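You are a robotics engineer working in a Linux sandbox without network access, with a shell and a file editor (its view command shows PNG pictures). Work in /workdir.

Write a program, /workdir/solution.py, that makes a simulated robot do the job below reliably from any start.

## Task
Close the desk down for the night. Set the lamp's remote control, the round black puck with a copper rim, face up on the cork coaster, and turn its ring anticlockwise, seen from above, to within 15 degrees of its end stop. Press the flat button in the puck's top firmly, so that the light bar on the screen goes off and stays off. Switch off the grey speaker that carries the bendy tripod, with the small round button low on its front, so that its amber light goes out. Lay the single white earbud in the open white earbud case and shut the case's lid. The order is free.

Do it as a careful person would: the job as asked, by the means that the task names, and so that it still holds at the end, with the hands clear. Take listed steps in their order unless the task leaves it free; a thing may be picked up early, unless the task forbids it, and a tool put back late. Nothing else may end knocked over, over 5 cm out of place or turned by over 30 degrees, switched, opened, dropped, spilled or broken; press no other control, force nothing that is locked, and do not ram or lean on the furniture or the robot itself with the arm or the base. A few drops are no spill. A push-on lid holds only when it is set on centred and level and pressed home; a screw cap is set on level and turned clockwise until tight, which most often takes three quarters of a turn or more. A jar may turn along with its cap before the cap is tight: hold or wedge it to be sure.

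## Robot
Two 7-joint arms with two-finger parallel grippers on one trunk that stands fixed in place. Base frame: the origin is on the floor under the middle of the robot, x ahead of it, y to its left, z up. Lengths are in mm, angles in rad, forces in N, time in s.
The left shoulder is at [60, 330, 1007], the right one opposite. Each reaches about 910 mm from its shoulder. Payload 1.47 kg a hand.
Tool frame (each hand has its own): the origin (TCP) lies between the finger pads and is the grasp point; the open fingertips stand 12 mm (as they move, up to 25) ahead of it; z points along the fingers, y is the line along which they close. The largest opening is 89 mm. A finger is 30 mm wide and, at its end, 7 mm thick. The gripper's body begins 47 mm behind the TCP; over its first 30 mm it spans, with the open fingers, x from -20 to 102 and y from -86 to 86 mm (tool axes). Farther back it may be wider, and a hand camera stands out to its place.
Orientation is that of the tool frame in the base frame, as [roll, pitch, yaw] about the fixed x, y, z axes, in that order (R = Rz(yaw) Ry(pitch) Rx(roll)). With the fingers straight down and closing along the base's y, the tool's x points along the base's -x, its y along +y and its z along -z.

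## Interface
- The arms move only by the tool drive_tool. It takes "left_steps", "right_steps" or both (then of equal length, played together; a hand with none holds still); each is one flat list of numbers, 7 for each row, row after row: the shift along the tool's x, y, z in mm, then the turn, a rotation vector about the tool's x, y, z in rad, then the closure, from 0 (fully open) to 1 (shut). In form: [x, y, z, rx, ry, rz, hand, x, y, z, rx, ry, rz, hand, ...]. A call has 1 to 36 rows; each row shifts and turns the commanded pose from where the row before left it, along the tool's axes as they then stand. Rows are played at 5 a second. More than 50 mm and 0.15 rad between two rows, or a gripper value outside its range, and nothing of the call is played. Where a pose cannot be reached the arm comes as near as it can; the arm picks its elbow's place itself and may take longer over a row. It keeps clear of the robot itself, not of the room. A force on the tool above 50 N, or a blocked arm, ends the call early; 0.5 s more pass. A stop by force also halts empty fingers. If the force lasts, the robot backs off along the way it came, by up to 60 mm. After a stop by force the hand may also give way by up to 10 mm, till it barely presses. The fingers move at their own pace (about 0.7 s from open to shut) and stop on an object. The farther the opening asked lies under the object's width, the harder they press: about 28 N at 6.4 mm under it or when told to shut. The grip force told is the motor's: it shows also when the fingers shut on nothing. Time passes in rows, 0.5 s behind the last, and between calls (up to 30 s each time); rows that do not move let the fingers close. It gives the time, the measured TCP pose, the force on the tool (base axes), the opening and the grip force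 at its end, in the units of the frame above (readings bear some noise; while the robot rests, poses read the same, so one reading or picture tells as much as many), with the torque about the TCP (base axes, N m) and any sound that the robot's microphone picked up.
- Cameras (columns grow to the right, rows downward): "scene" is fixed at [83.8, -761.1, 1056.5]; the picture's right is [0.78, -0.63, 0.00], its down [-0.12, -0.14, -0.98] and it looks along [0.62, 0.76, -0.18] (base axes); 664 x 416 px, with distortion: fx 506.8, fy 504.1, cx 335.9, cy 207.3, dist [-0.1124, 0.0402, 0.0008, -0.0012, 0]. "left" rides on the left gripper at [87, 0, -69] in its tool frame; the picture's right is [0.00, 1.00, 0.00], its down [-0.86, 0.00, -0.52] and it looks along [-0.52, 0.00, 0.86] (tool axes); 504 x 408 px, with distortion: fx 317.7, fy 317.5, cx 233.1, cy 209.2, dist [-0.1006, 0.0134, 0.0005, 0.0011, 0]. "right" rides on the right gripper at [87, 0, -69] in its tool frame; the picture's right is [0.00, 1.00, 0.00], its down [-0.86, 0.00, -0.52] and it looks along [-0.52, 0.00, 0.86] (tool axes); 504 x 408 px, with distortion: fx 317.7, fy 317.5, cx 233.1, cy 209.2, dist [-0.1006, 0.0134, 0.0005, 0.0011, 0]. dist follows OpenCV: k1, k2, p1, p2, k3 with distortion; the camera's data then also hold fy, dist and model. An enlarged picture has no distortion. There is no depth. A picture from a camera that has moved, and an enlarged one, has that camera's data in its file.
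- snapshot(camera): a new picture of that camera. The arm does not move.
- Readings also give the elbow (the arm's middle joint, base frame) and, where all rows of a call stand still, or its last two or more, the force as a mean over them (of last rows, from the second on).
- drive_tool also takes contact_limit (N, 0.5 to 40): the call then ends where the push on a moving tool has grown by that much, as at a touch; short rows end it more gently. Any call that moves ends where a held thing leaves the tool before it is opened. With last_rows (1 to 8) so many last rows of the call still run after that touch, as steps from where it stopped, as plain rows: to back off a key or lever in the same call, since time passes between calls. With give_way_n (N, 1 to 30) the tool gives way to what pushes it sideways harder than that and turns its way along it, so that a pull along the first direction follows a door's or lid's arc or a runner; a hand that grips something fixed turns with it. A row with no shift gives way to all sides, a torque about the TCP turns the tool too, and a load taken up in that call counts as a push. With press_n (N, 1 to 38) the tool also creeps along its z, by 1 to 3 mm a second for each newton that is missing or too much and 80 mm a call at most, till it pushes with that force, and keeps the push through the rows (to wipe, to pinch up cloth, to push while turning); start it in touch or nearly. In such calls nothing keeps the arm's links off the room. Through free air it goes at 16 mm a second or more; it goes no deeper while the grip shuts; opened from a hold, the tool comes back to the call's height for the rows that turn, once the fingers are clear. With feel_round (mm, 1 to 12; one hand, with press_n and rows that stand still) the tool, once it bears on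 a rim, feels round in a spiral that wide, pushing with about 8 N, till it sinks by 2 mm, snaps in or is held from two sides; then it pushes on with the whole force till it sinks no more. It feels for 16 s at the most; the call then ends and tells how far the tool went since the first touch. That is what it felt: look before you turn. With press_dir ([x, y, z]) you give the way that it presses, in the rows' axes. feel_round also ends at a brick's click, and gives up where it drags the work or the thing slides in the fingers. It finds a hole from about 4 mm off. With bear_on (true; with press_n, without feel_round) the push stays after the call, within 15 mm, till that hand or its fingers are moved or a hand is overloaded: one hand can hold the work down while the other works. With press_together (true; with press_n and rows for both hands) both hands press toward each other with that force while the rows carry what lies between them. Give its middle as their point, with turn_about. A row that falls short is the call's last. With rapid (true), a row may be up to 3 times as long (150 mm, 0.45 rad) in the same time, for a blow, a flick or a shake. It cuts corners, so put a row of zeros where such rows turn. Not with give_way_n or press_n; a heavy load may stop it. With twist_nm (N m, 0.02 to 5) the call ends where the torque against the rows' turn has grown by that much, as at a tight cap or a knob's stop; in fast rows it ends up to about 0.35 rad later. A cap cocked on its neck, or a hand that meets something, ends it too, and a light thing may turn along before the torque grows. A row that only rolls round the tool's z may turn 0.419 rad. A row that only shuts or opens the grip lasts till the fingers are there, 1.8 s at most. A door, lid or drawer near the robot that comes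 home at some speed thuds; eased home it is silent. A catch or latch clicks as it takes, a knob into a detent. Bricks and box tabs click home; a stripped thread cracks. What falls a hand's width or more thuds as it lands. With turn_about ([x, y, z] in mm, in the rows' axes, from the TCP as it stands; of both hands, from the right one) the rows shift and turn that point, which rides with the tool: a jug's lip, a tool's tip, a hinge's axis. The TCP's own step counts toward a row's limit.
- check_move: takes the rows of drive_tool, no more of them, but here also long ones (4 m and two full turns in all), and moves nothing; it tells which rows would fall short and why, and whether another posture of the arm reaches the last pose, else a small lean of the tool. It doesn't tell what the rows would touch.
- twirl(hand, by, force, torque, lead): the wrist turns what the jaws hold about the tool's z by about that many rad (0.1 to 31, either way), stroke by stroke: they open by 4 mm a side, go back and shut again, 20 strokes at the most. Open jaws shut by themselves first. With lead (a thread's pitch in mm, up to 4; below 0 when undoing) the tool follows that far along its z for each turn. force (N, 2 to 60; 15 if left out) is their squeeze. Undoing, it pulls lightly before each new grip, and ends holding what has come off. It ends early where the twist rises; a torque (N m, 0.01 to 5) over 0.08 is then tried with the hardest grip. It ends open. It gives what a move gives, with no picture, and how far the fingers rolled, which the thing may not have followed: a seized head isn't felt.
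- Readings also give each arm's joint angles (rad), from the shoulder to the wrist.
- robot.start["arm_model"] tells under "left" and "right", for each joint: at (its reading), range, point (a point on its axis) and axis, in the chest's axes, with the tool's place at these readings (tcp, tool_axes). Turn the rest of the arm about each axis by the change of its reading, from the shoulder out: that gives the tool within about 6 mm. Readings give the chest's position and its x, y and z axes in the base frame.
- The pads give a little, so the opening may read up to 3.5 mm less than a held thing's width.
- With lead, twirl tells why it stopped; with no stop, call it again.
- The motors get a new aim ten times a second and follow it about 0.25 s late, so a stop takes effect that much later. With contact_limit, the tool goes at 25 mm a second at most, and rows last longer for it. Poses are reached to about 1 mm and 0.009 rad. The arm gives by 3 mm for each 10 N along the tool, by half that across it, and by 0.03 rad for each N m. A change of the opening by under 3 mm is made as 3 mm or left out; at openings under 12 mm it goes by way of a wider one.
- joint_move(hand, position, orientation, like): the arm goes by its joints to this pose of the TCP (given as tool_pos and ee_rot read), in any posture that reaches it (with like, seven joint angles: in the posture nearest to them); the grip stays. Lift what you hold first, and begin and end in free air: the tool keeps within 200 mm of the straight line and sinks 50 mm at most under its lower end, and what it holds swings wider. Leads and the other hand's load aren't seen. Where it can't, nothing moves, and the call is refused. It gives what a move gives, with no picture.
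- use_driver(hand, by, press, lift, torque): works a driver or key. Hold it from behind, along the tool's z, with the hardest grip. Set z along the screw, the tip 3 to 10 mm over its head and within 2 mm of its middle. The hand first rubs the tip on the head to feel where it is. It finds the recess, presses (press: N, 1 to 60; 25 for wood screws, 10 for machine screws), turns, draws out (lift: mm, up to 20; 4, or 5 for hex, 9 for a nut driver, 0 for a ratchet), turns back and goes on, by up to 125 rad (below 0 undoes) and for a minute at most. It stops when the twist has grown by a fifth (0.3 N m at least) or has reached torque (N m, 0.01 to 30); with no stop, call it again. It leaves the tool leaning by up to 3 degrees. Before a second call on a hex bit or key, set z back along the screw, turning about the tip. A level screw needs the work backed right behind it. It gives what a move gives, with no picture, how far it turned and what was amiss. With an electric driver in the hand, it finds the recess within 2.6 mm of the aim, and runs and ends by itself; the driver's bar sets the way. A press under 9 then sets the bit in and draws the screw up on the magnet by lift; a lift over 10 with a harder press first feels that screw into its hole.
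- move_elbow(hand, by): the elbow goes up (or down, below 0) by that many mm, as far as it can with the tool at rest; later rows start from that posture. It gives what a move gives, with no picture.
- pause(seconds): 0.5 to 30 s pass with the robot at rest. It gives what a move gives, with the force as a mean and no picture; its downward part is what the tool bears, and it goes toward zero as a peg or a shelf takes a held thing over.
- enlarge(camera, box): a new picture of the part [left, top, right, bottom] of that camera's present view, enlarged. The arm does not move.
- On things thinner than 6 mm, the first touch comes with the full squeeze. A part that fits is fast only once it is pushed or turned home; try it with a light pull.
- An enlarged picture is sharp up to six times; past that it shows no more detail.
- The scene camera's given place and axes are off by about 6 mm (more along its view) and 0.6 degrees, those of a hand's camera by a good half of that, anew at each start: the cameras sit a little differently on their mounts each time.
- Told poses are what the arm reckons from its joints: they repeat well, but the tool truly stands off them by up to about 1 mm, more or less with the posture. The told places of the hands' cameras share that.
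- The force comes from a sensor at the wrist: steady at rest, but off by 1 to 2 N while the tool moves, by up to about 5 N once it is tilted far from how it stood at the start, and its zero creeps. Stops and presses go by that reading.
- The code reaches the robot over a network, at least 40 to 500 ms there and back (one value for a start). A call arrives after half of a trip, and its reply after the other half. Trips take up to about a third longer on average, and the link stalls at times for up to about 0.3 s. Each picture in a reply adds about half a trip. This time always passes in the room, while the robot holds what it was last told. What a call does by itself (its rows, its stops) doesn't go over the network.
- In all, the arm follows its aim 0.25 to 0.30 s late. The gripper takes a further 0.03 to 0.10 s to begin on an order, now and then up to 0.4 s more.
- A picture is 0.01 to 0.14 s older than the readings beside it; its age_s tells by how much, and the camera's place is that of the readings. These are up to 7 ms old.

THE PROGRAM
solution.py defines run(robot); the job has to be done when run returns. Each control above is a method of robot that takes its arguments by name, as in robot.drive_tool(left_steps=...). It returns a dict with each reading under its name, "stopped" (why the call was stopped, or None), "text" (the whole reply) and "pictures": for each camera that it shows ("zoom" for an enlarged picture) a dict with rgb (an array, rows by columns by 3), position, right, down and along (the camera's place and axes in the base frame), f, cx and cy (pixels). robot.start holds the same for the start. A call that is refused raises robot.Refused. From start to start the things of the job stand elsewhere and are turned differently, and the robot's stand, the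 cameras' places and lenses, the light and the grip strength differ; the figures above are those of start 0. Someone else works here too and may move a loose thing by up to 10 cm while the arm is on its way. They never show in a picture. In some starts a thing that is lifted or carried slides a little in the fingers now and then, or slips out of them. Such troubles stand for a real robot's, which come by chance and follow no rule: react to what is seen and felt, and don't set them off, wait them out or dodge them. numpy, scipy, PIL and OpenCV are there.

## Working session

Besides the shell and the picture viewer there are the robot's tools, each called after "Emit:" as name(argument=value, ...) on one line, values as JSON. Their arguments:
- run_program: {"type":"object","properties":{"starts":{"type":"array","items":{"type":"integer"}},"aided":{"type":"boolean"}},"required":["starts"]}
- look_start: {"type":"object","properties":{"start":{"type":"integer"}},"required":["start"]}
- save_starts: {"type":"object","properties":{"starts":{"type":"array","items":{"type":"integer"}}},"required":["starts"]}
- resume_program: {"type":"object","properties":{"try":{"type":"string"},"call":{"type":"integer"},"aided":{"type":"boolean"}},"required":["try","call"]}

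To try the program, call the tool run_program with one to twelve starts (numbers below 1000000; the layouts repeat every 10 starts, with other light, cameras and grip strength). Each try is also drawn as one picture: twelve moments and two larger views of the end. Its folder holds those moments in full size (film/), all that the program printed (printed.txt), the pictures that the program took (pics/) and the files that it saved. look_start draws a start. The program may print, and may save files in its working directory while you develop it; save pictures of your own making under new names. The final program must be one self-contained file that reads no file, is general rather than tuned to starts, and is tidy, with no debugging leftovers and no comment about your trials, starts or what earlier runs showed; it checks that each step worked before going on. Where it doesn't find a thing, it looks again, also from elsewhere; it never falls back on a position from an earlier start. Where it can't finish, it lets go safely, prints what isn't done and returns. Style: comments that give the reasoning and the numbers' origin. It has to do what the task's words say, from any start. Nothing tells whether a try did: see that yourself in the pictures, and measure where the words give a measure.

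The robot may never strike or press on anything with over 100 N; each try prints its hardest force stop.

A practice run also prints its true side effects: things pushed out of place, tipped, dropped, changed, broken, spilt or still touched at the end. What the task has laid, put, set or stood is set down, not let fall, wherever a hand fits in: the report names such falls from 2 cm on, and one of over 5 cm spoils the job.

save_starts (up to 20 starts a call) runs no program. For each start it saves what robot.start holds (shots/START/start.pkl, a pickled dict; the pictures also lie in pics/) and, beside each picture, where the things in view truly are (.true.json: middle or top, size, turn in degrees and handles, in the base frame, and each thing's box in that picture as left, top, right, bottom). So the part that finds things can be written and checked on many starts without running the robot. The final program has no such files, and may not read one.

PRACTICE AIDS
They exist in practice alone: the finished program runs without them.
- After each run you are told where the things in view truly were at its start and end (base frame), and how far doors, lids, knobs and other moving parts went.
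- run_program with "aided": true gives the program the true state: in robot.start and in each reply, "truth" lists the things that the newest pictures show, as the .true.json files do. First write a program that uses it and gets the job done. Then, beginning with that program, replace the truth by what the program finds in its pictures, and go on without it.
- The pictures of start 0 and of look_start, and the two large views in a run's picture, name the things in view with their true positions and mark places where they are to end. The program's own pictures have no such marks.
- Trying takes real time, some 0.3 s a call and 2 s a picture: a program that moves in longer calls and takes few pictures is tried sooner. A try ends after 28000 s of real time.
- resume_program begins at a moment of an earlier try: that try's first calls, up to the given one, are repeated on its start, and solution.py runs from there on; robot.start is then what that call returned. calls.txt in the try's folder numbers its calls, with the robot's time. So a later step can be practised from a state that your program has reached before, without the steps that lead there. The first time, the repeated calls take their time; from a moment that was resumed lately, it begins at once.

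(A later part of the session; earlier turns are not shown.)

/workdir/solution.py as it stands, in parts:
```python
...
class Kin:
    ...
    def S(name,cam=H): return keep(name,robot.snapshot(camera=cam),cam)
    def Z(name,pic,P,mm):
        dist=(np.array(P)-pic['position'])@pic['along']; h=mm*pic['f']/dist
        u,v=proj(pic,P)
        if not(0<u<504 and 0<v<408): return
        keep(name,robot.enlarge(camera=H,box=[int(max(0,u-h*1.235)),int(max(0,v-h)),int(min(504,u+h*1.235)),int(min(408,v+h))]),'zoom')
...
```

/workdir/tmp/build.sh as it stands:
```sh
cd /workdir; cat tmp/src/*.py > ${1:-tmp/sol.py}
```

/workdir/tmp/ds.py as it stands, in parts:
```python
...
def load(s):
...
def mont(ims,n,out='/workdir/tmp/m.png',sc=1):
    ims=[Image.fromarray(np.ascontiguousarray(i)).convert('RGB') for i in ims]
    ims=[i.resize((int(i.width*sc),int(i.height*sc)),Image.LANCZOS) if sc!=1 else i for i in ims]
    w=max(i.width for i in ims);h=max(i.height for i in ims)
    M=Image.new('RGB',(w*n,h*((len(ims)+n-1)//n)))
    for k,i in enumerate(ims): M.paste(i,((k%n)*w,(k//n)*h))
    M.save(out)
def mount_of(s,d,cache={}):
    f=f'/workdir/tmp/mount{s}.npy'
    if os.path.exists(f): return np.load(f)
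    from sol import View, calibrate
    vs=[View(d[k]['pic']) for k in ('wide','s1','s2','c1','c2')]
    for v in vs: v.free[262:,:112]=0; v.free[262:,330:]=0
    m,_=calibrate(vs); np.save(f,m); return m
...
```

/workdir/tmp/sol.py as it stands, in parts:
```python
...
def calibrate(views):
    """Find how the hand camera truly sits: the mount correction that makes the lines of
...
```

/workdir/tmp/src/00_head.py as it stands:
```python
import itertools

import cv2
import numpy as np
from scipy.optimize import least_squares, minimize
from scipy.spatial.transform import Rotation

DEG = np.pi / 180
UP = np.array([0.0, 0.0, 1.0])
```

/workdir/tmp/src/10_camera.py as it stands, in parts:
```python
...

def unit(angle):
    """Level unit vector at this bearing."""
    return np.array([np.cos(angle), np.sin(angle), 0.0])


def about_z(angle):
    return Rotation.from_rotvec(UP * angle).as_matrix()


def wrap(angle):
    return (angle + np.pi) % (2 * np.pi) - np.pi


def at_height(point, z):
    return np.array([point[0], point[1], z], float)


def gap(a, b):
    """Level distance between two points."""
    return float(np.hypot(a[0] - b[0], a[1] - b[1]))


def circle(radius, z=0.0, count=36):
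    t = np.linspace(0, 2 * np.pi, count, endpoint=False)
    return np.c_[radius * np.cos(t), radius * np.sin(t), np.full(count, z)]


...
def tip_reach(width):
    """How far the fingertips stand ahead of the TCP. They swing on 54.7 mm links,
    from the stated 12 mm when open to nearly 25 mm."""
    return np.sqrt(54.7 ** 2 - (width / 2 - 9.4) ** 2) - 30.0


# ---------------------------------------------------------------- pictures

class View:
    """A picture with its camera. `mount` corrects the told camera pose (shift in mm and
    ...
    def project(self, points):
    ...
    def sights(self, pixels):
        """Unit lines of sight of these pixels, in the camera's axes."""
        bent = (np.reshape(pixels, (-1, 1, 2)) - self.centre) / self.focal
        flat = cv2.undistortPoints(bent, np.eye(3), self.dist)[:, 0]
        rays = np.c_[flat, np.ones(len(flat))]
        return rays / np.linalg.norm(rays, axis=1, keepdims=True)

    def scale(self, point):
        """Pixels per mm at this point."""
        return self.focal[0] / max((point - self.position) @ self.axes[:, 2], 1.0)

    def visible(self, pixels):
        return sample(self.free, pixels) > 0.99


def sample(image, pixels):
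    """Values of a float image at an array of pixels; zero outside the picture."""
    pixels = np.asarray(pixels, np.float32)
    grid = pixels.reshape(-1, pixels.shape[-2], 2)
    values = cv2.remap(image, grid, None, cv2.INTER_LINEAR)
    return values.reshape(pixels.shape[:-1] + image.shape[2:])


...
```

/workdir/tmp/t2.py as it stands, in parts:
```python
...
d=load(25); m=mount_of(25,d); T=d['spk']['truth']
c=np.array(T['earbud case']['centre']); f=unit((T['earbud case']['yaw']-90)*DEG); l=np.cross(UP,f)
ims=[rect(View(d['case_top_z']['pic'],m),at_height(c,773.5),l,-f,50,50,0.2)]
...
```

View /workdir/tmp/m.png

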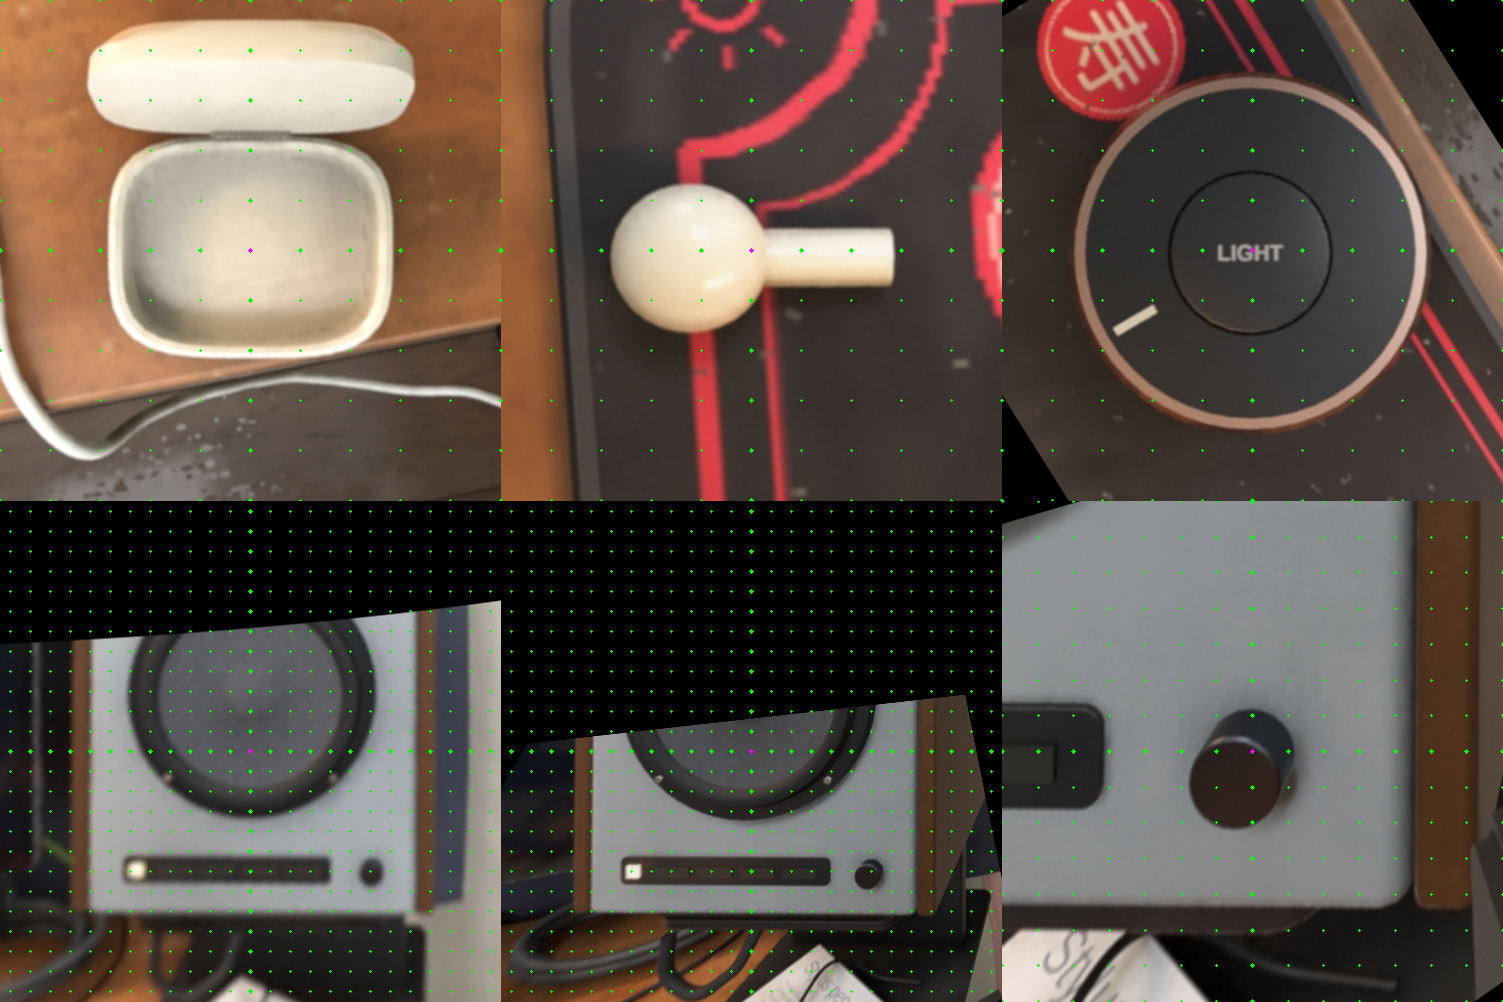

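View /workdir/tmp/m2.png

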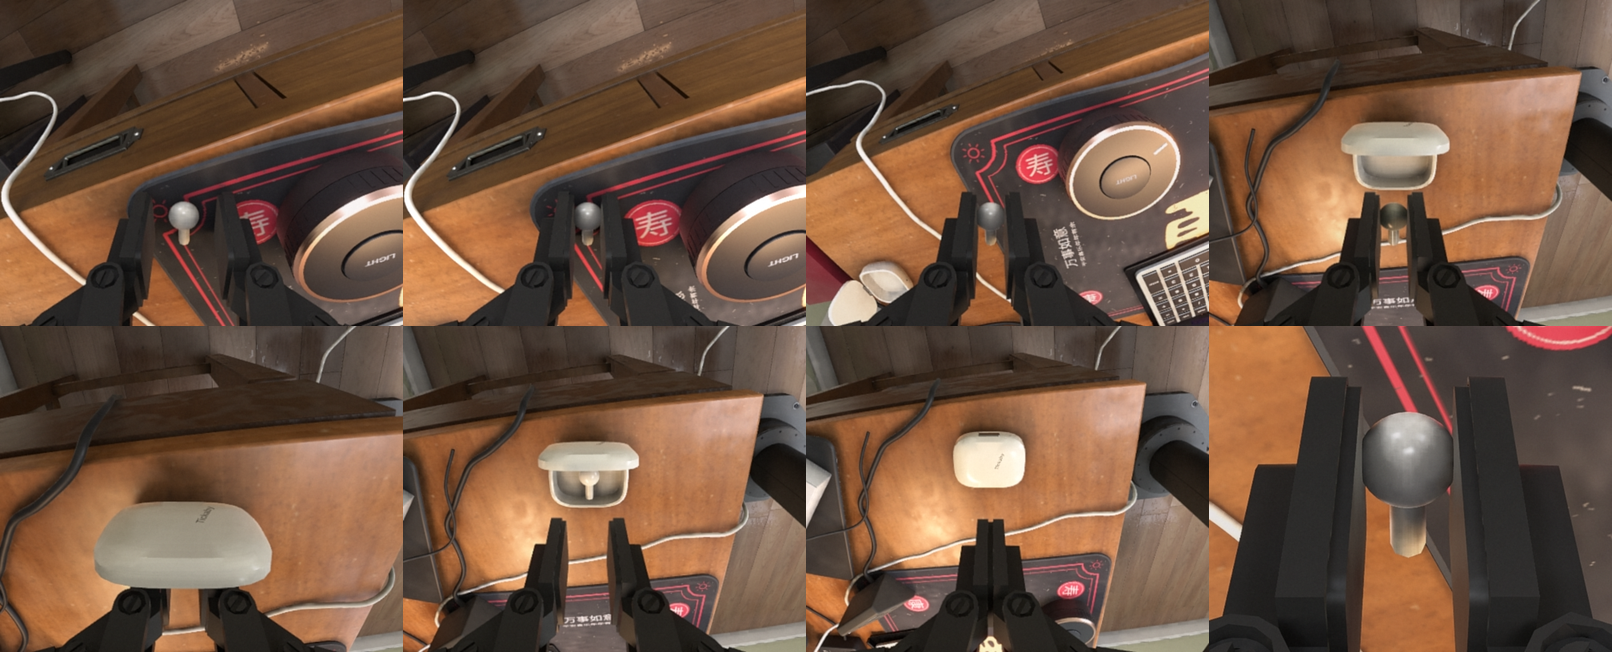

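```bash
cd /workdir; cat > tmp/src/20_vision.py <<'E'


# ---------------------------------------------------------------- shapes
# Each thing is a set of convex solids, in mm, with z up from the surface it lies on.
# The sizes are those of the things themselves, read off rectified close-ups.

PUCK_RADIUS, PUCK_HEIGHT, RING_FOOT = 36.5, 32.0, 16.0
COASTER_RADIUS, COASTER_HEIGHT = 50.0, 6.0
TRAY_HALF = np.array([21.7, 28.3])      # toward the front, along the hinge
TRAY_HEIGHT, LID_THICKNESS, LID_OPEN = 13.5, 12.5, 100 * DEG
HINGE = np.array([-22.0, 0.0, 14.0])
BUD_HALF_LENGTH, BALL_OFFSET = 14.3, 6.3


def rounded_box(half, z):
    """The case's outline, a superellipse."""
    ring = circle(1.0, count=40)[:, :2]
    return np.c_[half * np.sign(ring) * np.abs(ring) ** 0.54, np.full(len(ring), z)]


def case_solids(lid_angle):
    """Tray and lid, x toward the front. Both have a straight wall and a bevelled back."""
    def shell(face, way):
        return np.vstack([rounded_box(TRAY_HALF - inset, face + way * depth)
                          for inset, depth in ((0, 0), (0.3, 6.5), (4.5, LID_THICKNESS))])
    swing = Rotation.from_euler('y', -lid_angle)
    return [shell(TRAY_HEIGHT, -1), swing.apply(shell(HINGE[2], 1) - HINGE) + HINGE]


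def earbud_solids():
    """Ball and stem, x along the stem."""
    ball = np.vstack([circle(np.cos(a), np.sin(a), 24) for a in np.arange(-60, 90, 20) * DEG])
    stem = circle(2.8, count=12)[:, ::-1]
    return [ball * [7.8, 7.3, 5.5] + [-BALL_OFFSET, 0, 5.5],
            np.vstack([stem + [x, 0, 5.0] for x in (-2.0, BUD_HALF_LENGTH)])]


def speaker_solids():
    """The dark parts of the speaker's grey front: button, indicator strip and woofer.
    The origin is the button's top, x points into the speaker and y to its left."""
    def disc(radius, x, y, z):
        return circle(radius)[:, ::-1] + [x, y, z]
    return [np.vstack([disc(6.3, x, 0, 0) for x in (0, 5.5)]),
            np.vstack([disc(3.0, 5.2, y, z) for y in (23.5, 120.0) for z in (-4.2, 4.2)]),
            disc(61.0, 5.0, 60.0, 88.0)]


# channel: the colour in which the thing stands out best (blue parts white from wood and
# red print; red parts copper and cork from black). sign: -1 if it is darker than its edge.
# level: the height of its main outline. turns: how many yaws the search has to try.
Shape = namedtuple('Shape', 'name solids channel sign level radius turns')
CASE = Shape('earbud case', case_solids(LID_OPEN), 2, 1, TRAY_HEIGHT, 48, 24)
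SHUT_CASE = Shape('shut case', case_solids(0.0), 2, 1, TRAY_HEIGHT, 36, 12)
EARBUD = Shape('earbud', earbud_solids(), 2, 1, 5.5, 16, 18)
PUCK = Shape('puck', [circle(33.0, PUCK_HEIGHT)], 0, -1, PUCK_HEIGHT, 38, 1)
COASTER = Shape('coaster', [np.vstack([circle(COASTER_RADIUS, z) for z in (0, COASTER_HEIGHT)])],
                0, 1, COASTER_HEIGHT, 52, 1)
SPEAKER = Shape('speaker', speaker_solids(), 1, -1, 0.0, 80, 1)
SPEAKER_LIGHT = np.array([5.0, 117.5, 0.0])


class Found(namedtuple('Found', 'shape position yaw score')):
    """A thing at a place. The score is the share of its outline that shows as an edge."""

    def place(self, points):
        return self.position + np.asarray(points, float) @ about_z(self.yaw).T

    def solids(self):
        return [self.place(solid) for solid in self.shape.solids]


# ---------------------------------------------------------------- finding things

def tone(view, channel, blur):
    """One colour on a log scale, so that contrasts hold in any light and colour cast."""
    return np.log(cv2.GaussianBlur(view.rgb[..., channel].astype(np.float32), (0, 0), blur) + 12)


def edge_vote(inner, outer):
    """A step of half again in brightness is a clear edge, and more counts for little:
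    a whole faint outline then beats a few glaring lines."""
    return np.tanh((inner - outer) / 0.4)


def outline(point_sets, count):
    """Points and outward normals along the joint outline of 2-D convex sets, and the
    number of the set that each belongs to."""
    rims = []
    for points in point_sets:
        hull = cv2.convexHull(np.float32(points))[:, 0]
        hull = np.vstack([hull, hull[:1]])
        run = np.r_[0, np.cumsum(np.linalg.norm(np.diff(hull, axis=0), axis=1))]
        at = np.linspace(0, run[-1], count, endpoint=False)
        rim = np.c_[np.interp(at, run, hull[:, 0]), np.interp(at, run, hull[:, 1])]
        along = np.roll(rim, -1, 0) - np.roll(rim, 1, 0)
        along /= np.linalg.norm(along, axis=1, keepdims=True) + 1e-9
        rims.append((rim, along[:, ::-1] * [1, -1], run[-1] / count))
    parts = []
    for k, (rim, normals, _) in enumerate(rims):
        bare = np.ones(count, bool)
        for other, facing, spacing in rims[:k] + rims[k + 1:]:
            bare &= (rim @ facing.T - np.sum(other * facing, 1)).max(1) > spacing / 2
        parts.append((rim[bare], normals[bare], np.full(bare.sum(), k)))
    return [np.concatenate(part) for part in zip(*parts)]


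def outline_votes(view, image, found, reach):
    """The edge votes along the part of a thing's outline that is in sight, taken `reach`
    pixels to either side, and the solid that each vote is for."""
    rim, normals, owner = outline([view.project(s) for s in found.solids()], 48)
    across = np.stack([rim - normals * reach, rim + normals * reach])
    seen = view.visible(across).all(0)
    return found.shape.sign * edge_vote(*sample(image, across))[seen], owner[seen]


def fit(views, found, reaches, in_depth=False):
    """Shift and turn a thing until its outline lies on the edges in these views, first
    with a long reach (mm) and then with a short one. Its height stays, unless in_depth."""
    free = [0, 1] + [2] * in_depth + [3] * (len(found.shape.solids) > 1)

    def moved(start, change):
        full = np.zeros(4)
        full[free] = change
        return start._replace(position=start.position + full[:3],
                              yaw=wrap(start.yaw + full[3] / (0.6 * start.shape.radius)))

    for reach in reaches:
        spans = [max(reach * view.scale(found.position), 1.3) for view in views]
        images = [tone(v, found.shape.channel, 0.5 * s) for v, s in zip(views, spans)]

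        def misfit(change):
            votes = np.concatenate([outline_votes(v, image, moved(found, change), s)[0]
                                    for v, image, s in zip(views, images, spans)])
            # An outline that is mostly out of sight proves little.
            return -votes.sum() / max(len(votes), 24)

        simplex = np.vstack([np.zeros(len(free)), np.eye(len(free)) * reach])
        best = minimize(misfit, simplex[0], method='Nelder-Mead',
                        options=dict(initial_simplex=simplex, xatol=reach / 15, fatol=0.003))
        found = moved(found, best.x)._replace(score=-best.fun)
    return found


def peaks(score, spacing, count):
    """Row and column of the highest local maxima."""
    highest = cv2.dilate(score, np.ones((2 * spacing + 1,) * 2, np.uint8))
    rows, columns = np.nonzero((score >= highest) & (score > 0))
    order = np.argsort(-score[rows, columns])[:count]
    return zip(rows[order], columns[order])


def search(view, shape, floor, near, span, count=4):
    """The likeliest places of a thing that lies at height `floor` within `span` of `near`,
    best first. The view is laid flat as a map, over which the outline is slid and turned."""
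    cell = 1.0 if shape.radius < 40 else 2.0
    margin = int(shape.radius / cell) + 8
    size = 2 * int(span / cell) + 1
    ticks = (np.arange(size + 2 * margin) - margin - size // 2) * cell
    east, north = np.meshgrid(near[0] + ticks, near[1] + ticks, indexing='ij')
    pixels = view.project(np.dstack([east, north, np.full_like(east, floor + shape.level)]))
    blur = 0.7 * cell * view.scale(at_height(near, floor))
    chart = sample(tone(view, shape.channel, blur), pixels)
    chart[~view.visible(pixels)] = np.nan
    rim, normals, _ = outline([solid[:, :2] for solid in shape.solids], 32 // len(shape.solids))
    sides = np.stack([rim / cell - 1.5 * normals, rim / cell + 1.5 * normals], 1)
    yaws = np.arange(shape.turns) * 2 * np.pi / shape.turns
    scores = np.zeros((shape.turns, size, size), np.float32)
    for score, yaw in zip(scores, yaws):
        for pair in np.int32(np.round(sides @ about_z(yaw)[:2, :2].T)) + margin:
            vote = shape.sign * edge_vote(*(chart[a:a + size, b:b + size] for a, b in pair))
            score += np.where(np.isnan(vote), 0, vote)
    guesses = [Found(shape, np.array([near[0] + ticks[a + margin], near[1] + ticks[b + margin],
                                      floor]), yaws[scores[:, a, b].argmax()], 0.0)
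               for a, b in peaks(scores.max(0), int(10 / cell), count)]
    return sorted((fit([view], g, (3.0, 1.5)) for g in guesses), key=lambda f: -f.score)


def search_speaker(view):
    """The likeliest place of the speaker. Each small dark spot is tried as its button, at
    every distance and yaw, and judged by whether strip and woofer then show as well."""
    image = tone(view, SPEAKER.channel, 1.0)
    spots = np.max([np.min([np.roll(image, np.int32(np.round(step[:2])), (0, 1))
                            for step in circle(radius, count=12)], 0) - image
                    for radius in (6, 9, 13)], 0) * view.free
    rim, normals, _ = outline([solid[:, 1:] for solid in SPEAKER.solids], 24)
    sides = np.stack([np.c_[np.full(len(rim), 5.0), rim + way * normals] for way in (-3, 3)])
    yaws = np.arange(-60, 61, 3) * DEG
    turned = np.stack([sides @ about_z(yaw).T for yaw in yaws])
    guesses = []
    for row, column in peaks(spots, 5, 20):
        ray = view.axes @ view.sights([column, row])[0]
        places = view.position + np.geomspace(180, 700, 60)[:, None] * ray
        pixels = view.project(places[:, None, None, None] + turned)
        values = sample(image, pixels)
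        votes = -edge_vote(values[:, :, 0], values[:, :, 1]) * view.visible(pixels).all(2)
        a, b = np.unravel_index(votes.mean(2).argmax(), votes.shape[:2])
        guesses.append(Found(SPEAKER, places[a], yaws[b], votes[a, b].mean()))
    guesses.sort(key=lambda f: -f.score)
    return [fit([view], guess, (3.0, 1.5), in_depth=True) for guess in guesses[:2]]
E
sed -i 's/^import itertools/import itertools\nfrom collections import namedtuple/' tmp/src/00_head.py
python - <<'E'
import re
p='/workdir/tmp/src/10_camera.py'; s=open(p).read()
s=s.replace('''# ---------------------------------------------------------------- pictures
''','''def finger_solids(width):
    """The fingers in the tool frame, each as two convex pieces. A row of the profile is the
    distance behind the tip, the half breadth and the thickness."""
    return [np.array([[x * breadth, side * (width / 2 + y * thickness), tip_reach(width) - back]
                      for back, breadth, thickness in piece for x in (-1, 1) for y in (0, 1)])
            for side in (-1, 1) for piece in (FINGER_PROFILE[:3], FINGER_PROFILE[2:])]


# ---------------------------------------------------------------- pictures
''')
s=s.replace('''def unit(angle):''','''FINGER_PROFILE = np.array([[0, 15, 7], [30, 15, 11], [46, 19, 18], [61, 19, 33], [72, 19, 40]])


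def unit(angle):''')
open(p,'w').write(s)
E
sh tmp/build.sh; cd tmp; cat >> ds.py <<'E'
def view_of(d,k,m):
    from sol import View, finger_solids
    e=d[k]; p=e['pic']
    if e['pose'] is None:
        al,dn,rt=(np.array(p[x]) for x in('along','down','right'))
        R=np.c_[-0.516*al-0.8565*dn,rt,0.8565*al-0.516*dn]; pos=np.array(p['position'])-R@[87,0,-69]; w=38 if 'spk' in k else 88.8
    else: pos,R=e['pose']; w=e['width']
    return View(p,m,[pos+s@R.T for s in finger_solids(w)])
def draw(v,fs):
    import cv2
    from sol import outline
    im=v.rgb.copy(); im[v.free==0]=im[v.free==0]//2+[0,0,80]
    for i,f in enumerate(fs):
        rim,_,_=outline([v.project(s) for s in f.solids()],48)
        for p in rim: cv2.circle(im,tuple(int(round(x)) for x in p),1,(0,255,0) if i==0 else (255,0,255),-1)
    return im
def true_of(T,shape):
    n={'earbud case':'earbud case','earbud':'earbud','puck':'lamp controller','coaster':'coaster'}[shape.name]
    return np.array(T[n]['centre'],float),np.radians(T[n]['yaw']-90)
E
cat > t3.py <<'E'
import time
from ds import *
from sol import *
ims=[]
for s in range(20,30):
    d=load(s); m=mount_of(s,d); T=d['spk']['truth']; line=f'{s}'
    for shape,k,floor in ((CASE,'s1',760),(EARBUD,'s1',763),(EARBUD,'s2',763),(PUCK,'s2',763),(COASTER,'s2',763)):
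        v=view_of(d,k,m); t=time.time()
        near=v.position+v.axes[:,2]*360
        fs=search(v,shape,floor,near,260); c,yaw=true_of(T,shape)
        ok=[i for i,f in enumerate(fs) if gap(f.position,c)<6]
        line+=f' | {shape.name[:4]} '+' '.join(('*' if i in ok else '')+'%.2f'%f.score for i,f in enumerate(fs[:3]))+' %.1fs'%(time.time()-t)
    v=view_of(d,'wide',m); t=time.time(); fs=search_speaker(v); b=np.array(T['bench speaker power button']['handles'][0])
    print(line,'| spk',np.round(fs[0].position-b,1),round(fs[0].yaw/DEG,1),'%.2f %.2f %.1fs'%(fs[0].score,fs[1].score,time.time()-t))
    if s in(20,21): ims+=[draw(v,fs),draw(view_of(d,'bud_h',m),[]),draw(view_of(d,'case_h',m),[])]
mont(ims,3)
E
python t3.py
```

```text
20 | earb *0.92 0.48 0.46 0.2s | earb *0.99 0.74 0.72 0.3s | earb *0.99 0.80 0.73 0.4s | puck *0.90 0.42 0.36 0.1s | coas *0.93 0.59 0.28 0.1s | spk [-5.5  1.8  1.1] -16.7 0.95 0.48 0.8s
21 | earb *0.98 *0.98 0.41 0.2s | earb *0.85 0.75 0.73 0.3s | earb *0.92 0.76 0.74 0.3s | puck *0.88 0.39 0.36 0.1s | coas *0.93 0.61 0.28 0.1s | spk [-5.7  0.4  2.6] -16.8 0.94 0.44 0.6s
22 | earb 0.67 0.45 0.34 0.2s | earb *0.93 0.76 0.72 0.4s | earb *0.95 0.75 0.73 0.3s | puck *0.75 0.40 0.35 0.1s | coas *0.90 0.57 0.29 0.1s | spk [ 2.   0.8 -1.4] -16.8 0.87 0.60 0.5s
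23 | earb *0.80 0.47 0.30 0.2s | earb *0.98 0.72 0.71 0.3s | earb *0.99 0.75 0.74 0.3s | puck *0.92 0.39 0.28 0.1s | coas *0.94 0.29 0.25 0.0s | spk [-4.7  0.8  3.3] -16.7 0.95 0.40 0.5s
24 | earb *0.96 0.40 0.34 0.2s | earb *0.98 0.72 0.71 0.3s | earb *0.98 0.76 0.76 0.3s | puck *0.84 0.39 0.34 0.1s | coas *0.94 0.55 0.27 0.0s | spk [ 2.3 -1.  -2.1] -16.7 0.92 0.63 0.5s
25 | earb *0.90 0.48 0.29 0.2s | earb *0.95 0.71 0.69 0.3s | earb *0.97 0.77 0.75 0.3s | puck *0.83 0.35 0.30 0.1s | coas *0.88 0.59 0.24 0.0s | spk [-3.5 -0.2  2.9] -16.7 0.90 0.57 0.5s
26 | earb *0.95 0.64 *0.43 0.2s | earb *0.94 0.73 0.72 0.3s | earb *0.95 0.76 0.76 0.3s | puck *0.88 0.38 0.34 0.1s | coas *0.93 0.27 0.24 0.0s | spk [-5.2  1.6  3.5] -17.0 0.94 0.32 0.5s
27 | earb *0.85 0.56 0.47 0.2s | earb *0.99 0.76 0.66 0.4s | earb *0.99 0.78 0.76 0.3s | puck *0.89 0.46 0.37 0.1s | coas *0.94 0.66 0.27 0.0s | spk [-3.5 -0.8  4.6] -16.7 0.94 0.35 0.5s
28 | earb *0.91 0.51 0.47 0.2s | earb *0.89 0.79 0.72 0.3s | earb *0.91 0.73 0.72 0.3s | puck *0.81 0.43 0.30 0.1s | coas *0.87 0.52 0.25 0.1s | spk [-3.5  0.8  1.7] -16.5 0.88 0.38 0.6s
29 | earb *0.88 0.61 0.51 0.2s | earb 0.77 0.70 0.67 0.3s | earb *0.99 0.73 0.72 0.3s | puck *0.91 0.33 0.33 0.1s | coas *0.94 0.62 0.28 0.0s | spk [-6.8  0.6  4.7] -17.0 0.92 0.38 0.5s
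```

View /workdir/tmp/m.png

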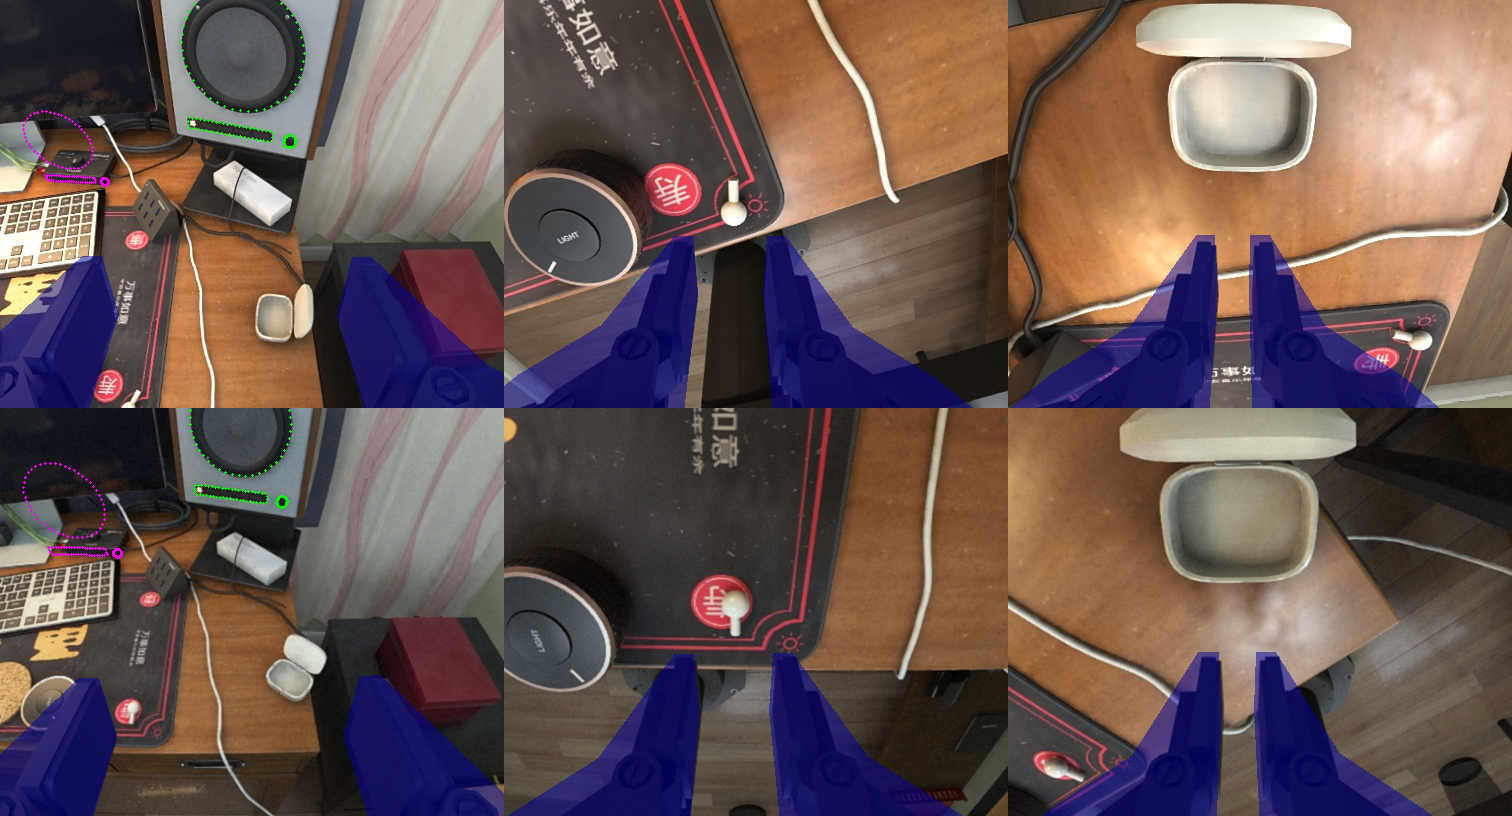

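```bash
cd /workdir; python - <<'E'
p='/workdir/tmp/src/20_vision.py'; s=open(p).read()
s=s.replace('''    rim, normals, _ = outline([solid[:, :2] for solid in shape.solids], 32 // len(shape.solids))
''','''    # A part that stands up, like the lid, has no fixed outline on the map.
    flat = [solid[:, :2] for solid in shape.solids if solid[:, 2].max() < shape.level + 15]
    rim, normals, _ = outline(flat, 32 // len(flat))
''')
s=s.replace('''    guesses = [Found(shape, np.array([near[0] + ticks[a + margin], near[1] + ticks[b + margin],
                                      floor]), yaws[scores[:, a, b].argmax()], 0.0)
               for a, b in peaks(scores.max(0), int(10 / cell), count)]
''','''    flips = (0.0,) if len(flat) == len(shape.solids) else (0.0, np.pi)
    guesses = [Found(shape, at_height(near[:2] + ticks[[a + margin, b + margin]], floor),
                     yaws[scores[:, a, b].argmax()] + flip, 0.0)
               for a, b in peaks(scores.max(0), int(10 / cell), count) for flip in flips]
''')
open(p,'w').write(s)
E
sh tmp/build.sh; cd tmp; cat > t3.py <<'E'
import time
from ds import *
from sol import *
ims=[]
for s in range(20,30):
    d=load(s); m=mount_of(s,d); T=d['spk']['truth']; line=f'{s}'
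    for shape,k,floor,sp in ((CASE,'s1',760,260),(CASE,'case_top',760,130),(EARBUD,'s2',763,260),(EARBUD,'bud_top',763,130),(PUCK,'puck_top',763,130),(COASTER,'coaster_top',763,130)):
        v=view_of(d,k,m); t=time.time()
        near=v.position+v.axes[:,2]*(v.position[2]-763)
        fs=search(v,shape,floor,near,sp); c,yaw=true_of(T,shape)
        ok=[i for i,f in enumerate(fs) if gap(f.position,c)<6 and (len(shape.solids)==1 or abs(wrap(f.yaw-yaw))<0.3)]
        line+=f' | {shape.name[-4:]} '+' '.join(('*' if i in ok else '')+'%.2f'%f.score for i,f in enumerate(fs[:2]))
        if k.endswith('top'):
            f=fit([view_of(d,k+'_z',m)],fs[0],(1.5,0.7)); line+=' >%.2f %s'%(f.score,np.round((f.position-c)[:2],1))+(' %.1f'%(wrap(f.yaw-yaw)/DEG) if len(shape.solids)>1 else '')
        if shape is EARBUD and s in (21,24,28): ims.append(draw(v,fs))
    v=view_of(d,'wide',m); fs=search_speaker(v); b=np.array(T['bench speaker power button']['handles'][0])
    f=fit([v,view_of(d,'spk_z',m)],fs[0],(3,1.5,0.8),True)
    print(line,'| spk',np.round(f.position-b,1),round(f.yaw/DEG,1),'%.2f'%f.score)
mont(ims,3)
E
python t3.py
```

```text
20 | case *0.92 0.56 | case *0.86 0.48 >0.73 [-2.1  0.9] -0.5 | rbud *0.99 0.80 | rbud *0.99 0.73 >0.99 [-2.8 -0. ] 0.7 | puck *0.94 0.49 >0.97 [-2.3 -0.2] | ster *0.95 0.25 >0.94 [-1.6 -0.2] | spk [-2.3  0.8 -1. ] -16.1 0.84
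21 | case *0.98 0.55 | case *0.91 0.49 >0.73 [-0.8 -0.5] 0.4 | rbud *0.92 0.76 | rbud *0.93 0.62 >0.89 [-1.1 -1. ] -0.5 | puck *0.94 0.33 >0.97 [-0.6 -0.7] | ster *0.97 0.27 >0.95 [-0.3 -0.5] | spk [-0.3 -0.6 -0.5] -15.8 0.86
22 | case *0.94 0.50 | case *0.87 0.44 >0.72 [-0.7  0.9] 0.5 | rbud *0.95 0.75 | rbud *0.98 0.74 >0.97 [-0.5  0.4] -0.4 | puck *0.91 0.31 >0.96 [-0.9  0.6] | ster *0.96 0.31 >0.94 [-0.7  0.7] | spk [-0.1  1.1 -0.6] -15.7 0.82
23 | case *0.80 0.47 | case *0.86 0.42 >0.62 [-0.4  0.2] 1.0 | rbud *0.99 0.75 | rbud *0.99 0.72 >0.99 [-0.9  0.3] 0.1 | puck *0.96 0.36 >0.98 [-0.3 -0.3] | ster *0.97 0.29 >0.95 [-0.3 -0. ] | spk [-0.9 -0.1  0.3] -16.0 0.84
24 | case *0.96 0.55 | case *0.88 0.47 >0.71 [-0.9 -0.5] -0.4 | rbud *0.98 0.76 | rbud *0.99 0.62 >0.99 [-1.3 -0.8] 0.1 | puck *0.94 0.36 >0.97 [-0.4 -0.6] | ster *0.96 0.27 >0.94 [ 0.2 -0.6] | spk [ 0.  -0.6 -1.2] -15.8 0.86
25 | case *0.90 0.48 | case *0.86 0.50 >0.71 [0.4 0. ] -0.0 | rbud *0.97 0.77 | rbud *0.99 0.63 >0.99 [ 0.7 -0. ] 0.5 | puck *0.92 0.30 >0.97 [0.6 0.3] | ster *0.95 0.29 >0.93 [0.8 0.4] | spk [-1.1 -0.7  1.2] -16.1 0.85
26 | case 0.45 0.43 | case *0.86 0.43 >0.66 [-0.5  0.3] 0.6 | rbud *0.95 0.78 | rbud *0.97 0.67 >0.96 [-0.4 -0.3] -0.5 | puck *0.95 0.34 >0.97 [-0.5  0.1] | ster *0.96 0.28 >0.94 [-0.7  0.4] | spk [ 0.6  0.  -0.4] -17.1 0.85
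27 | case *0.84 0.55 | case *0.77 0.48 >0.65 [-0.3  1.6] -0.3 | rbud *0.99 0.78 | rbud *0.99 0.69 >0.99 [-0.1  0.6] -0.7 | puck *0.95 0.46 >0.98 [ 0. -0.] | ster *0.95 0.26 >0.94 [0.6 0.2] | spk [-0.9 -1.3  3.9] -16.0 0.83
28 | case *0.91 0.55 | case *0.91 0.47 >0.72 [0.2 0.7] 0.5 | rbud *0.91 0.73 | rbud *0.90 0.64 >0.89 [-0.2 -0.1] -1.3 | puck *0.90 0.50 >0.96 [-0.1  0.1] | ster *0.93 0.36 >0.91 [-0.2  0.2] | spk [-0.2  0.1 -0.3] -15.8 0.84
29 | case *0.88 0.59 | case *0.88 0.54 >0.70 [-0.2 -0.2] 0.1 | rbud *0.99 0.73 | rbud *0.99 0.77 >0.99 [ 0.5 -0.7] 0.5 | puck *0.95 0.52 >0.98 [ 0.  -0.2] | ster *0.96 0.30 >0.95 [ 0.3 -0.2] | spk [-2.9 -0.4  1.2] -16.5 0.82
```

View /workdir/tmp/m.png

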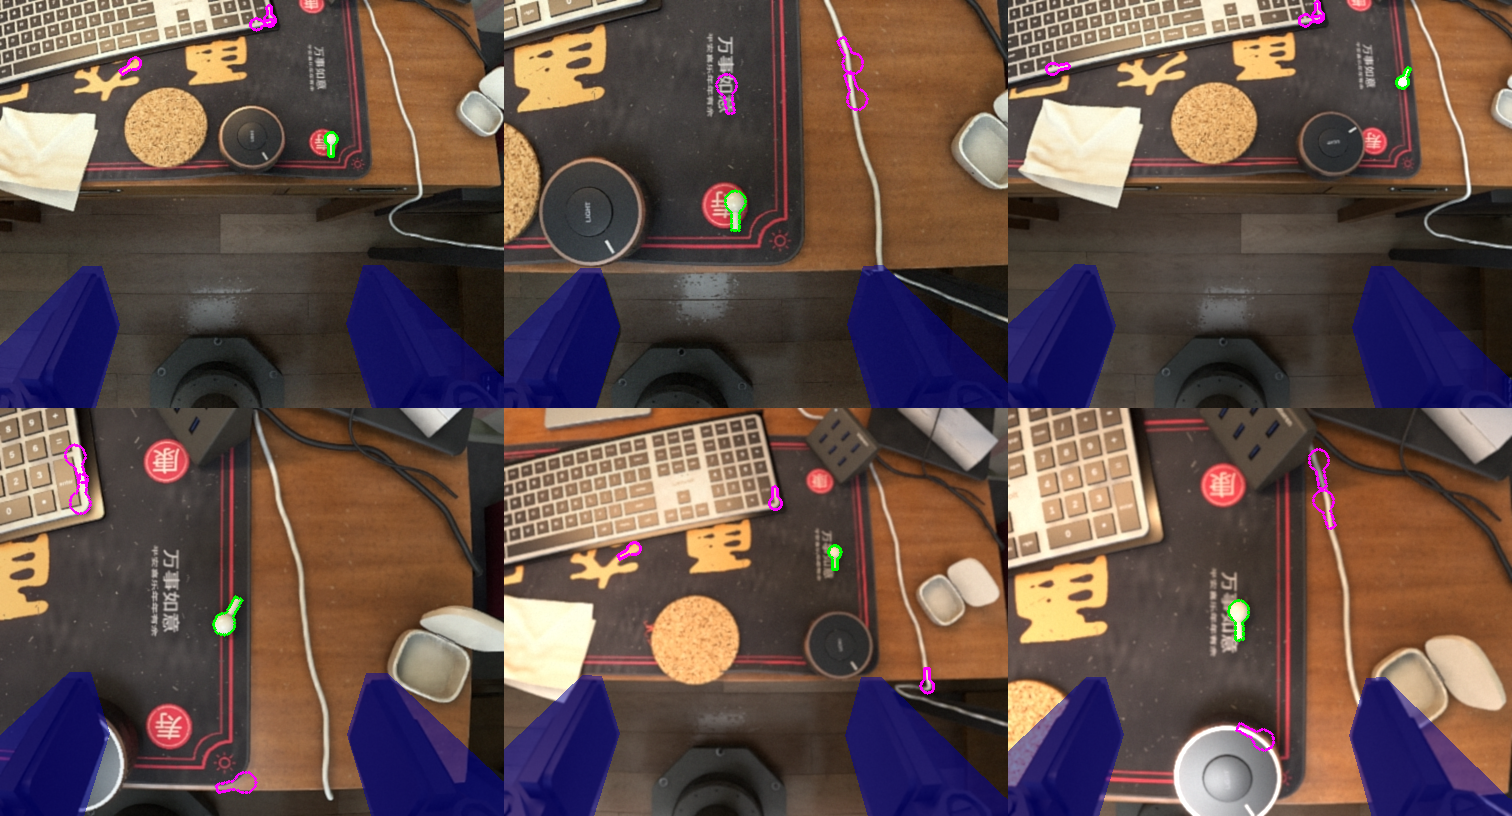

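```bash
cd /workdir/tmp; cat > t4.py <<'E'
from ds import *
from sol import *
import sol
D={s:load(s) for s in range(20,30)}
def truthfound(T,shape,floor):
    c,yaw=true_of(T,shape); return Found(shape,at_height(c,floor),yaw,0)
sets={'base':('wide','s1','s2','c1','c2'),'+ph':('wide','s1','s2','c1','c2','puck_h'),'+ph+bh':('wide','s1','s2','c1','c2','puck_h','bud_h'),'+tops':('wide','s1','s2','c1','c2','puck_top','coaster_top','case_top'),'all':('wide','s1','s2','c1','c2','puck_top','coaster_top','case_top','puck_h','bud_h','spk'),'nowide':('s1','s2','c1','c2','puck_h')}
for name,ks in sets.items():
    E=[];H=[];Z=[];S=[]
    for s,d in D.items():
        if s==27: continue
        T=d['spk']['truth']
        m,P=calibrate([view_of(d,k,np.zeros(6)) for k in ks])
        z=P[:,2]; h,e=np.histogram(z,np.arange(700,820,1.)); h=np.convolve(h,[1,2,3,2,1],'same'); z0=e[h.argmax()]+.5; z0=np.median(z[abs(z-z0)<3]); Z.append(z0-763)
        e=[];hh=[]
        for shape,k in((EARBUD,'bud'),(PUCK,'puck')):
            g=truthfound(T,shape,z0)
            e.append((fit([view_of(d,k+'_top_z',m)],g,(3,1.5,.7)).position-g.position)[:2])
            hh.append((fit([view_of(d,k+'_h_z',m)],g,(3,1.5,.7)).position-g.position)[:2])
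        E.append(np.linalg.norm(e,axis=1).mean()); H.append(np.linalg.norm(hh,axis=1).mean())
        b=np.array(T['bench speaker power button']['handles'][0],float)
        S.append(np.linalg.norm(fit([view_of(d,'wide',m),view_of(d,'spk_z',m)],Found(SPEAKER,b,-17*DEG,0),(3,1.5,0.8),True).position-b))
    print(name,'\n top',np.round(E,1),'hover',np.round(H,1),'\n z',np.round(Z,1),'spk',np.round(S,1))
E
python t4.py
cat > t5.py <<'E'
from ds import *
from sol import *
import sol
items=[]
for s in (20,21,22,23,24,25,26,28,29):
    d=load(s); m=mount_of(s,d); T=d['spk']['truth']; c,yaw=true_of(T,CASE)
    for k in ('case_top_z','case_h_z'):
        v=view_of(d,k,m); f=fit([v],Found(CASE,at_height(c,760),yaw,0),(3,1.5,0.7)); r=0.8*v.scale(f.position)
        items.append([v,f,tone(v,2,.5*r),r])
def solids(p):
    def rb(half,z):
        ring=circle(1.0,count=40)[:,:2]; return np.c_[half*np.sign(ring)*np.abs(ring)**p[2],np.full(40,z)]
    H=np.array([p[3],0,p[4]])
    tray=np.vstack([rb(p[:2]-i,13.5-z) for i,z in((0,0),(p[5],6.5),(p[6],12.5))])
    lid=np.vstack([rb(p[7:9]-i,p[4]+z) for i,z in((0,p[13]),(p[9],p[10]),(p[11],p[12]))])
    return [tray,Rotation.from_euler('y',-100*DEG).apply(lid-H)+H]
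p=np.array([21.7,28.3,.54,-22,14,.3,4.5,21.7,28.3,.3,6.5,4.5,12.5,0]); st=np.array([.3,.3,.03]+[.5]*11)
def sc(p):
    sh=CASE._replace(solids=solids(p)); return np.mean([outline_votes(v,im,f._replace(shape=sh),r)[0].mean() for v,f,im,r in items])
best=sc(p)
for it in range(4):
    for rep in range(4):
      for i in range(len(p)):
        for sg in(1,-1):
            q=p.copy(); q[i]+=sg*st[i]; x=sc(q)
            if x>best+1e-4: best,p=x,q
    sh=CASE._replace(solids=solids(p))
    for i in items: i[1]=fit([i[0]],i[1]._replace(shape=sh),(0.8,))
    best=sc(p); print(round(best,3),np.round(p,2)); st*=0.7
mont([draw(i[0],[i[1]]) for i in items[:6]],3)
E
python t5.py
```

```text
base 
 top [2.7 1.2 0.9 0.6 1.1 0.7 0.5 0.3 0.5] hover [2.3 0.8 0.5 0.3 1.3 0.8 0.8 0.2 0.8] 
 z [ 1.3  0.5  0.7  1.2  0.2  0.1  1.4 -0.5  0.7] spk [2.6 0.9 1.2 0.8 1.5 1.7 0.5 0.6 3.3]
+ph 
 top [2.4 1.  0.9 0.5 1.1 0.4 0.5 0.3 0.5] hover [2.1 0.5 0.5 0.2 1.2 0.7 0.8 0.3 0.5] 
 z [ 0.9  0.4  0.9  1.   0.3  0.5  1.5 -0.5  0.9] spk [2.5 0.7 1.2 0.6 1.3 2.8 0.3 0.6 3.8]
+ph+bh 
 top [2.3 1.  0.7 0.4 1.1 0.3 0.3 0.3 0.4] hover [2.1 0.5 0.5 0.1 1.2 0.6 0.6 0.2 0.8] 
 z [ 0.6  0.4  0.6  0.6  0.3  1.   1.1 -0.3  0.7] spk [2.4 0.8 1.1 0.7 1.3 3.  0.7 0.6 3.6]
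+tops 
 top [1.4 0.7 0.6 0.4 1.  0.6 0.2 0.1 0.8] hover [1.3 0.4 0.5 0.1 1.2 0.7 0.5 0.4 1.4] 
 z [-0.2 -0.2  0.3  0.7  0.3  0.1  1.1 -0.4  0.3] spk [1.8 0.8 1.2 0.2 1.4 1.1 0.4 0.4 2.1]
all 
 top [1.6 0.7 0.6 0.4 1.  0.3 0.2 0.2 0.8] hover [1.5 0.4 0.5 0.1 1.2 0.6 0.4 0.2 1.4] 
 z [-0.1  0.   0.3  0.6  0.2  0.5  0.8 -0.3  0.3] spk [1.8 0.7 1.2 0.3 1.3 1.9 1.4 0.5 2.2]
nowide 
 top [2.1 1.2 0.9 0.4 1.1 0.3 0.4 0.2 0.6] hover [1.5 0.6 0.6 0.1 1.3 0.6 0.8 0.2 0.5] 
 z [ 1.2  0.9  1.   0.9  0.4  1.5  1.4 -0.7  1.3] spk [2.  0.8 1.4 0.7 1.3 3.7 0.3 0.6 4.1]
0.755 [ 22.3   28.6    0.57 -22.    14.     0.8    4.5   22.7   28.3    0.3
   5.     6.5   13.     0.5 ]
0.758 [ 22.3   28.6    0.57 -22.    14.     1.15   4.5   22.7   28.3    0.3
   5.     6.5   13.     0.5 ]
0.761 [ 22.3   28.6    0.57 -22.    14.     1.39   4.5   22.7   28.3    0.06
   4.76   6.5   13.     0.5 ]
0.762 [ 22.3   28.6    0.57 -22.    14.     1.57   4.5   22.7   28.3    0.06
   4.76   6.5   13.     0.5 ]
```

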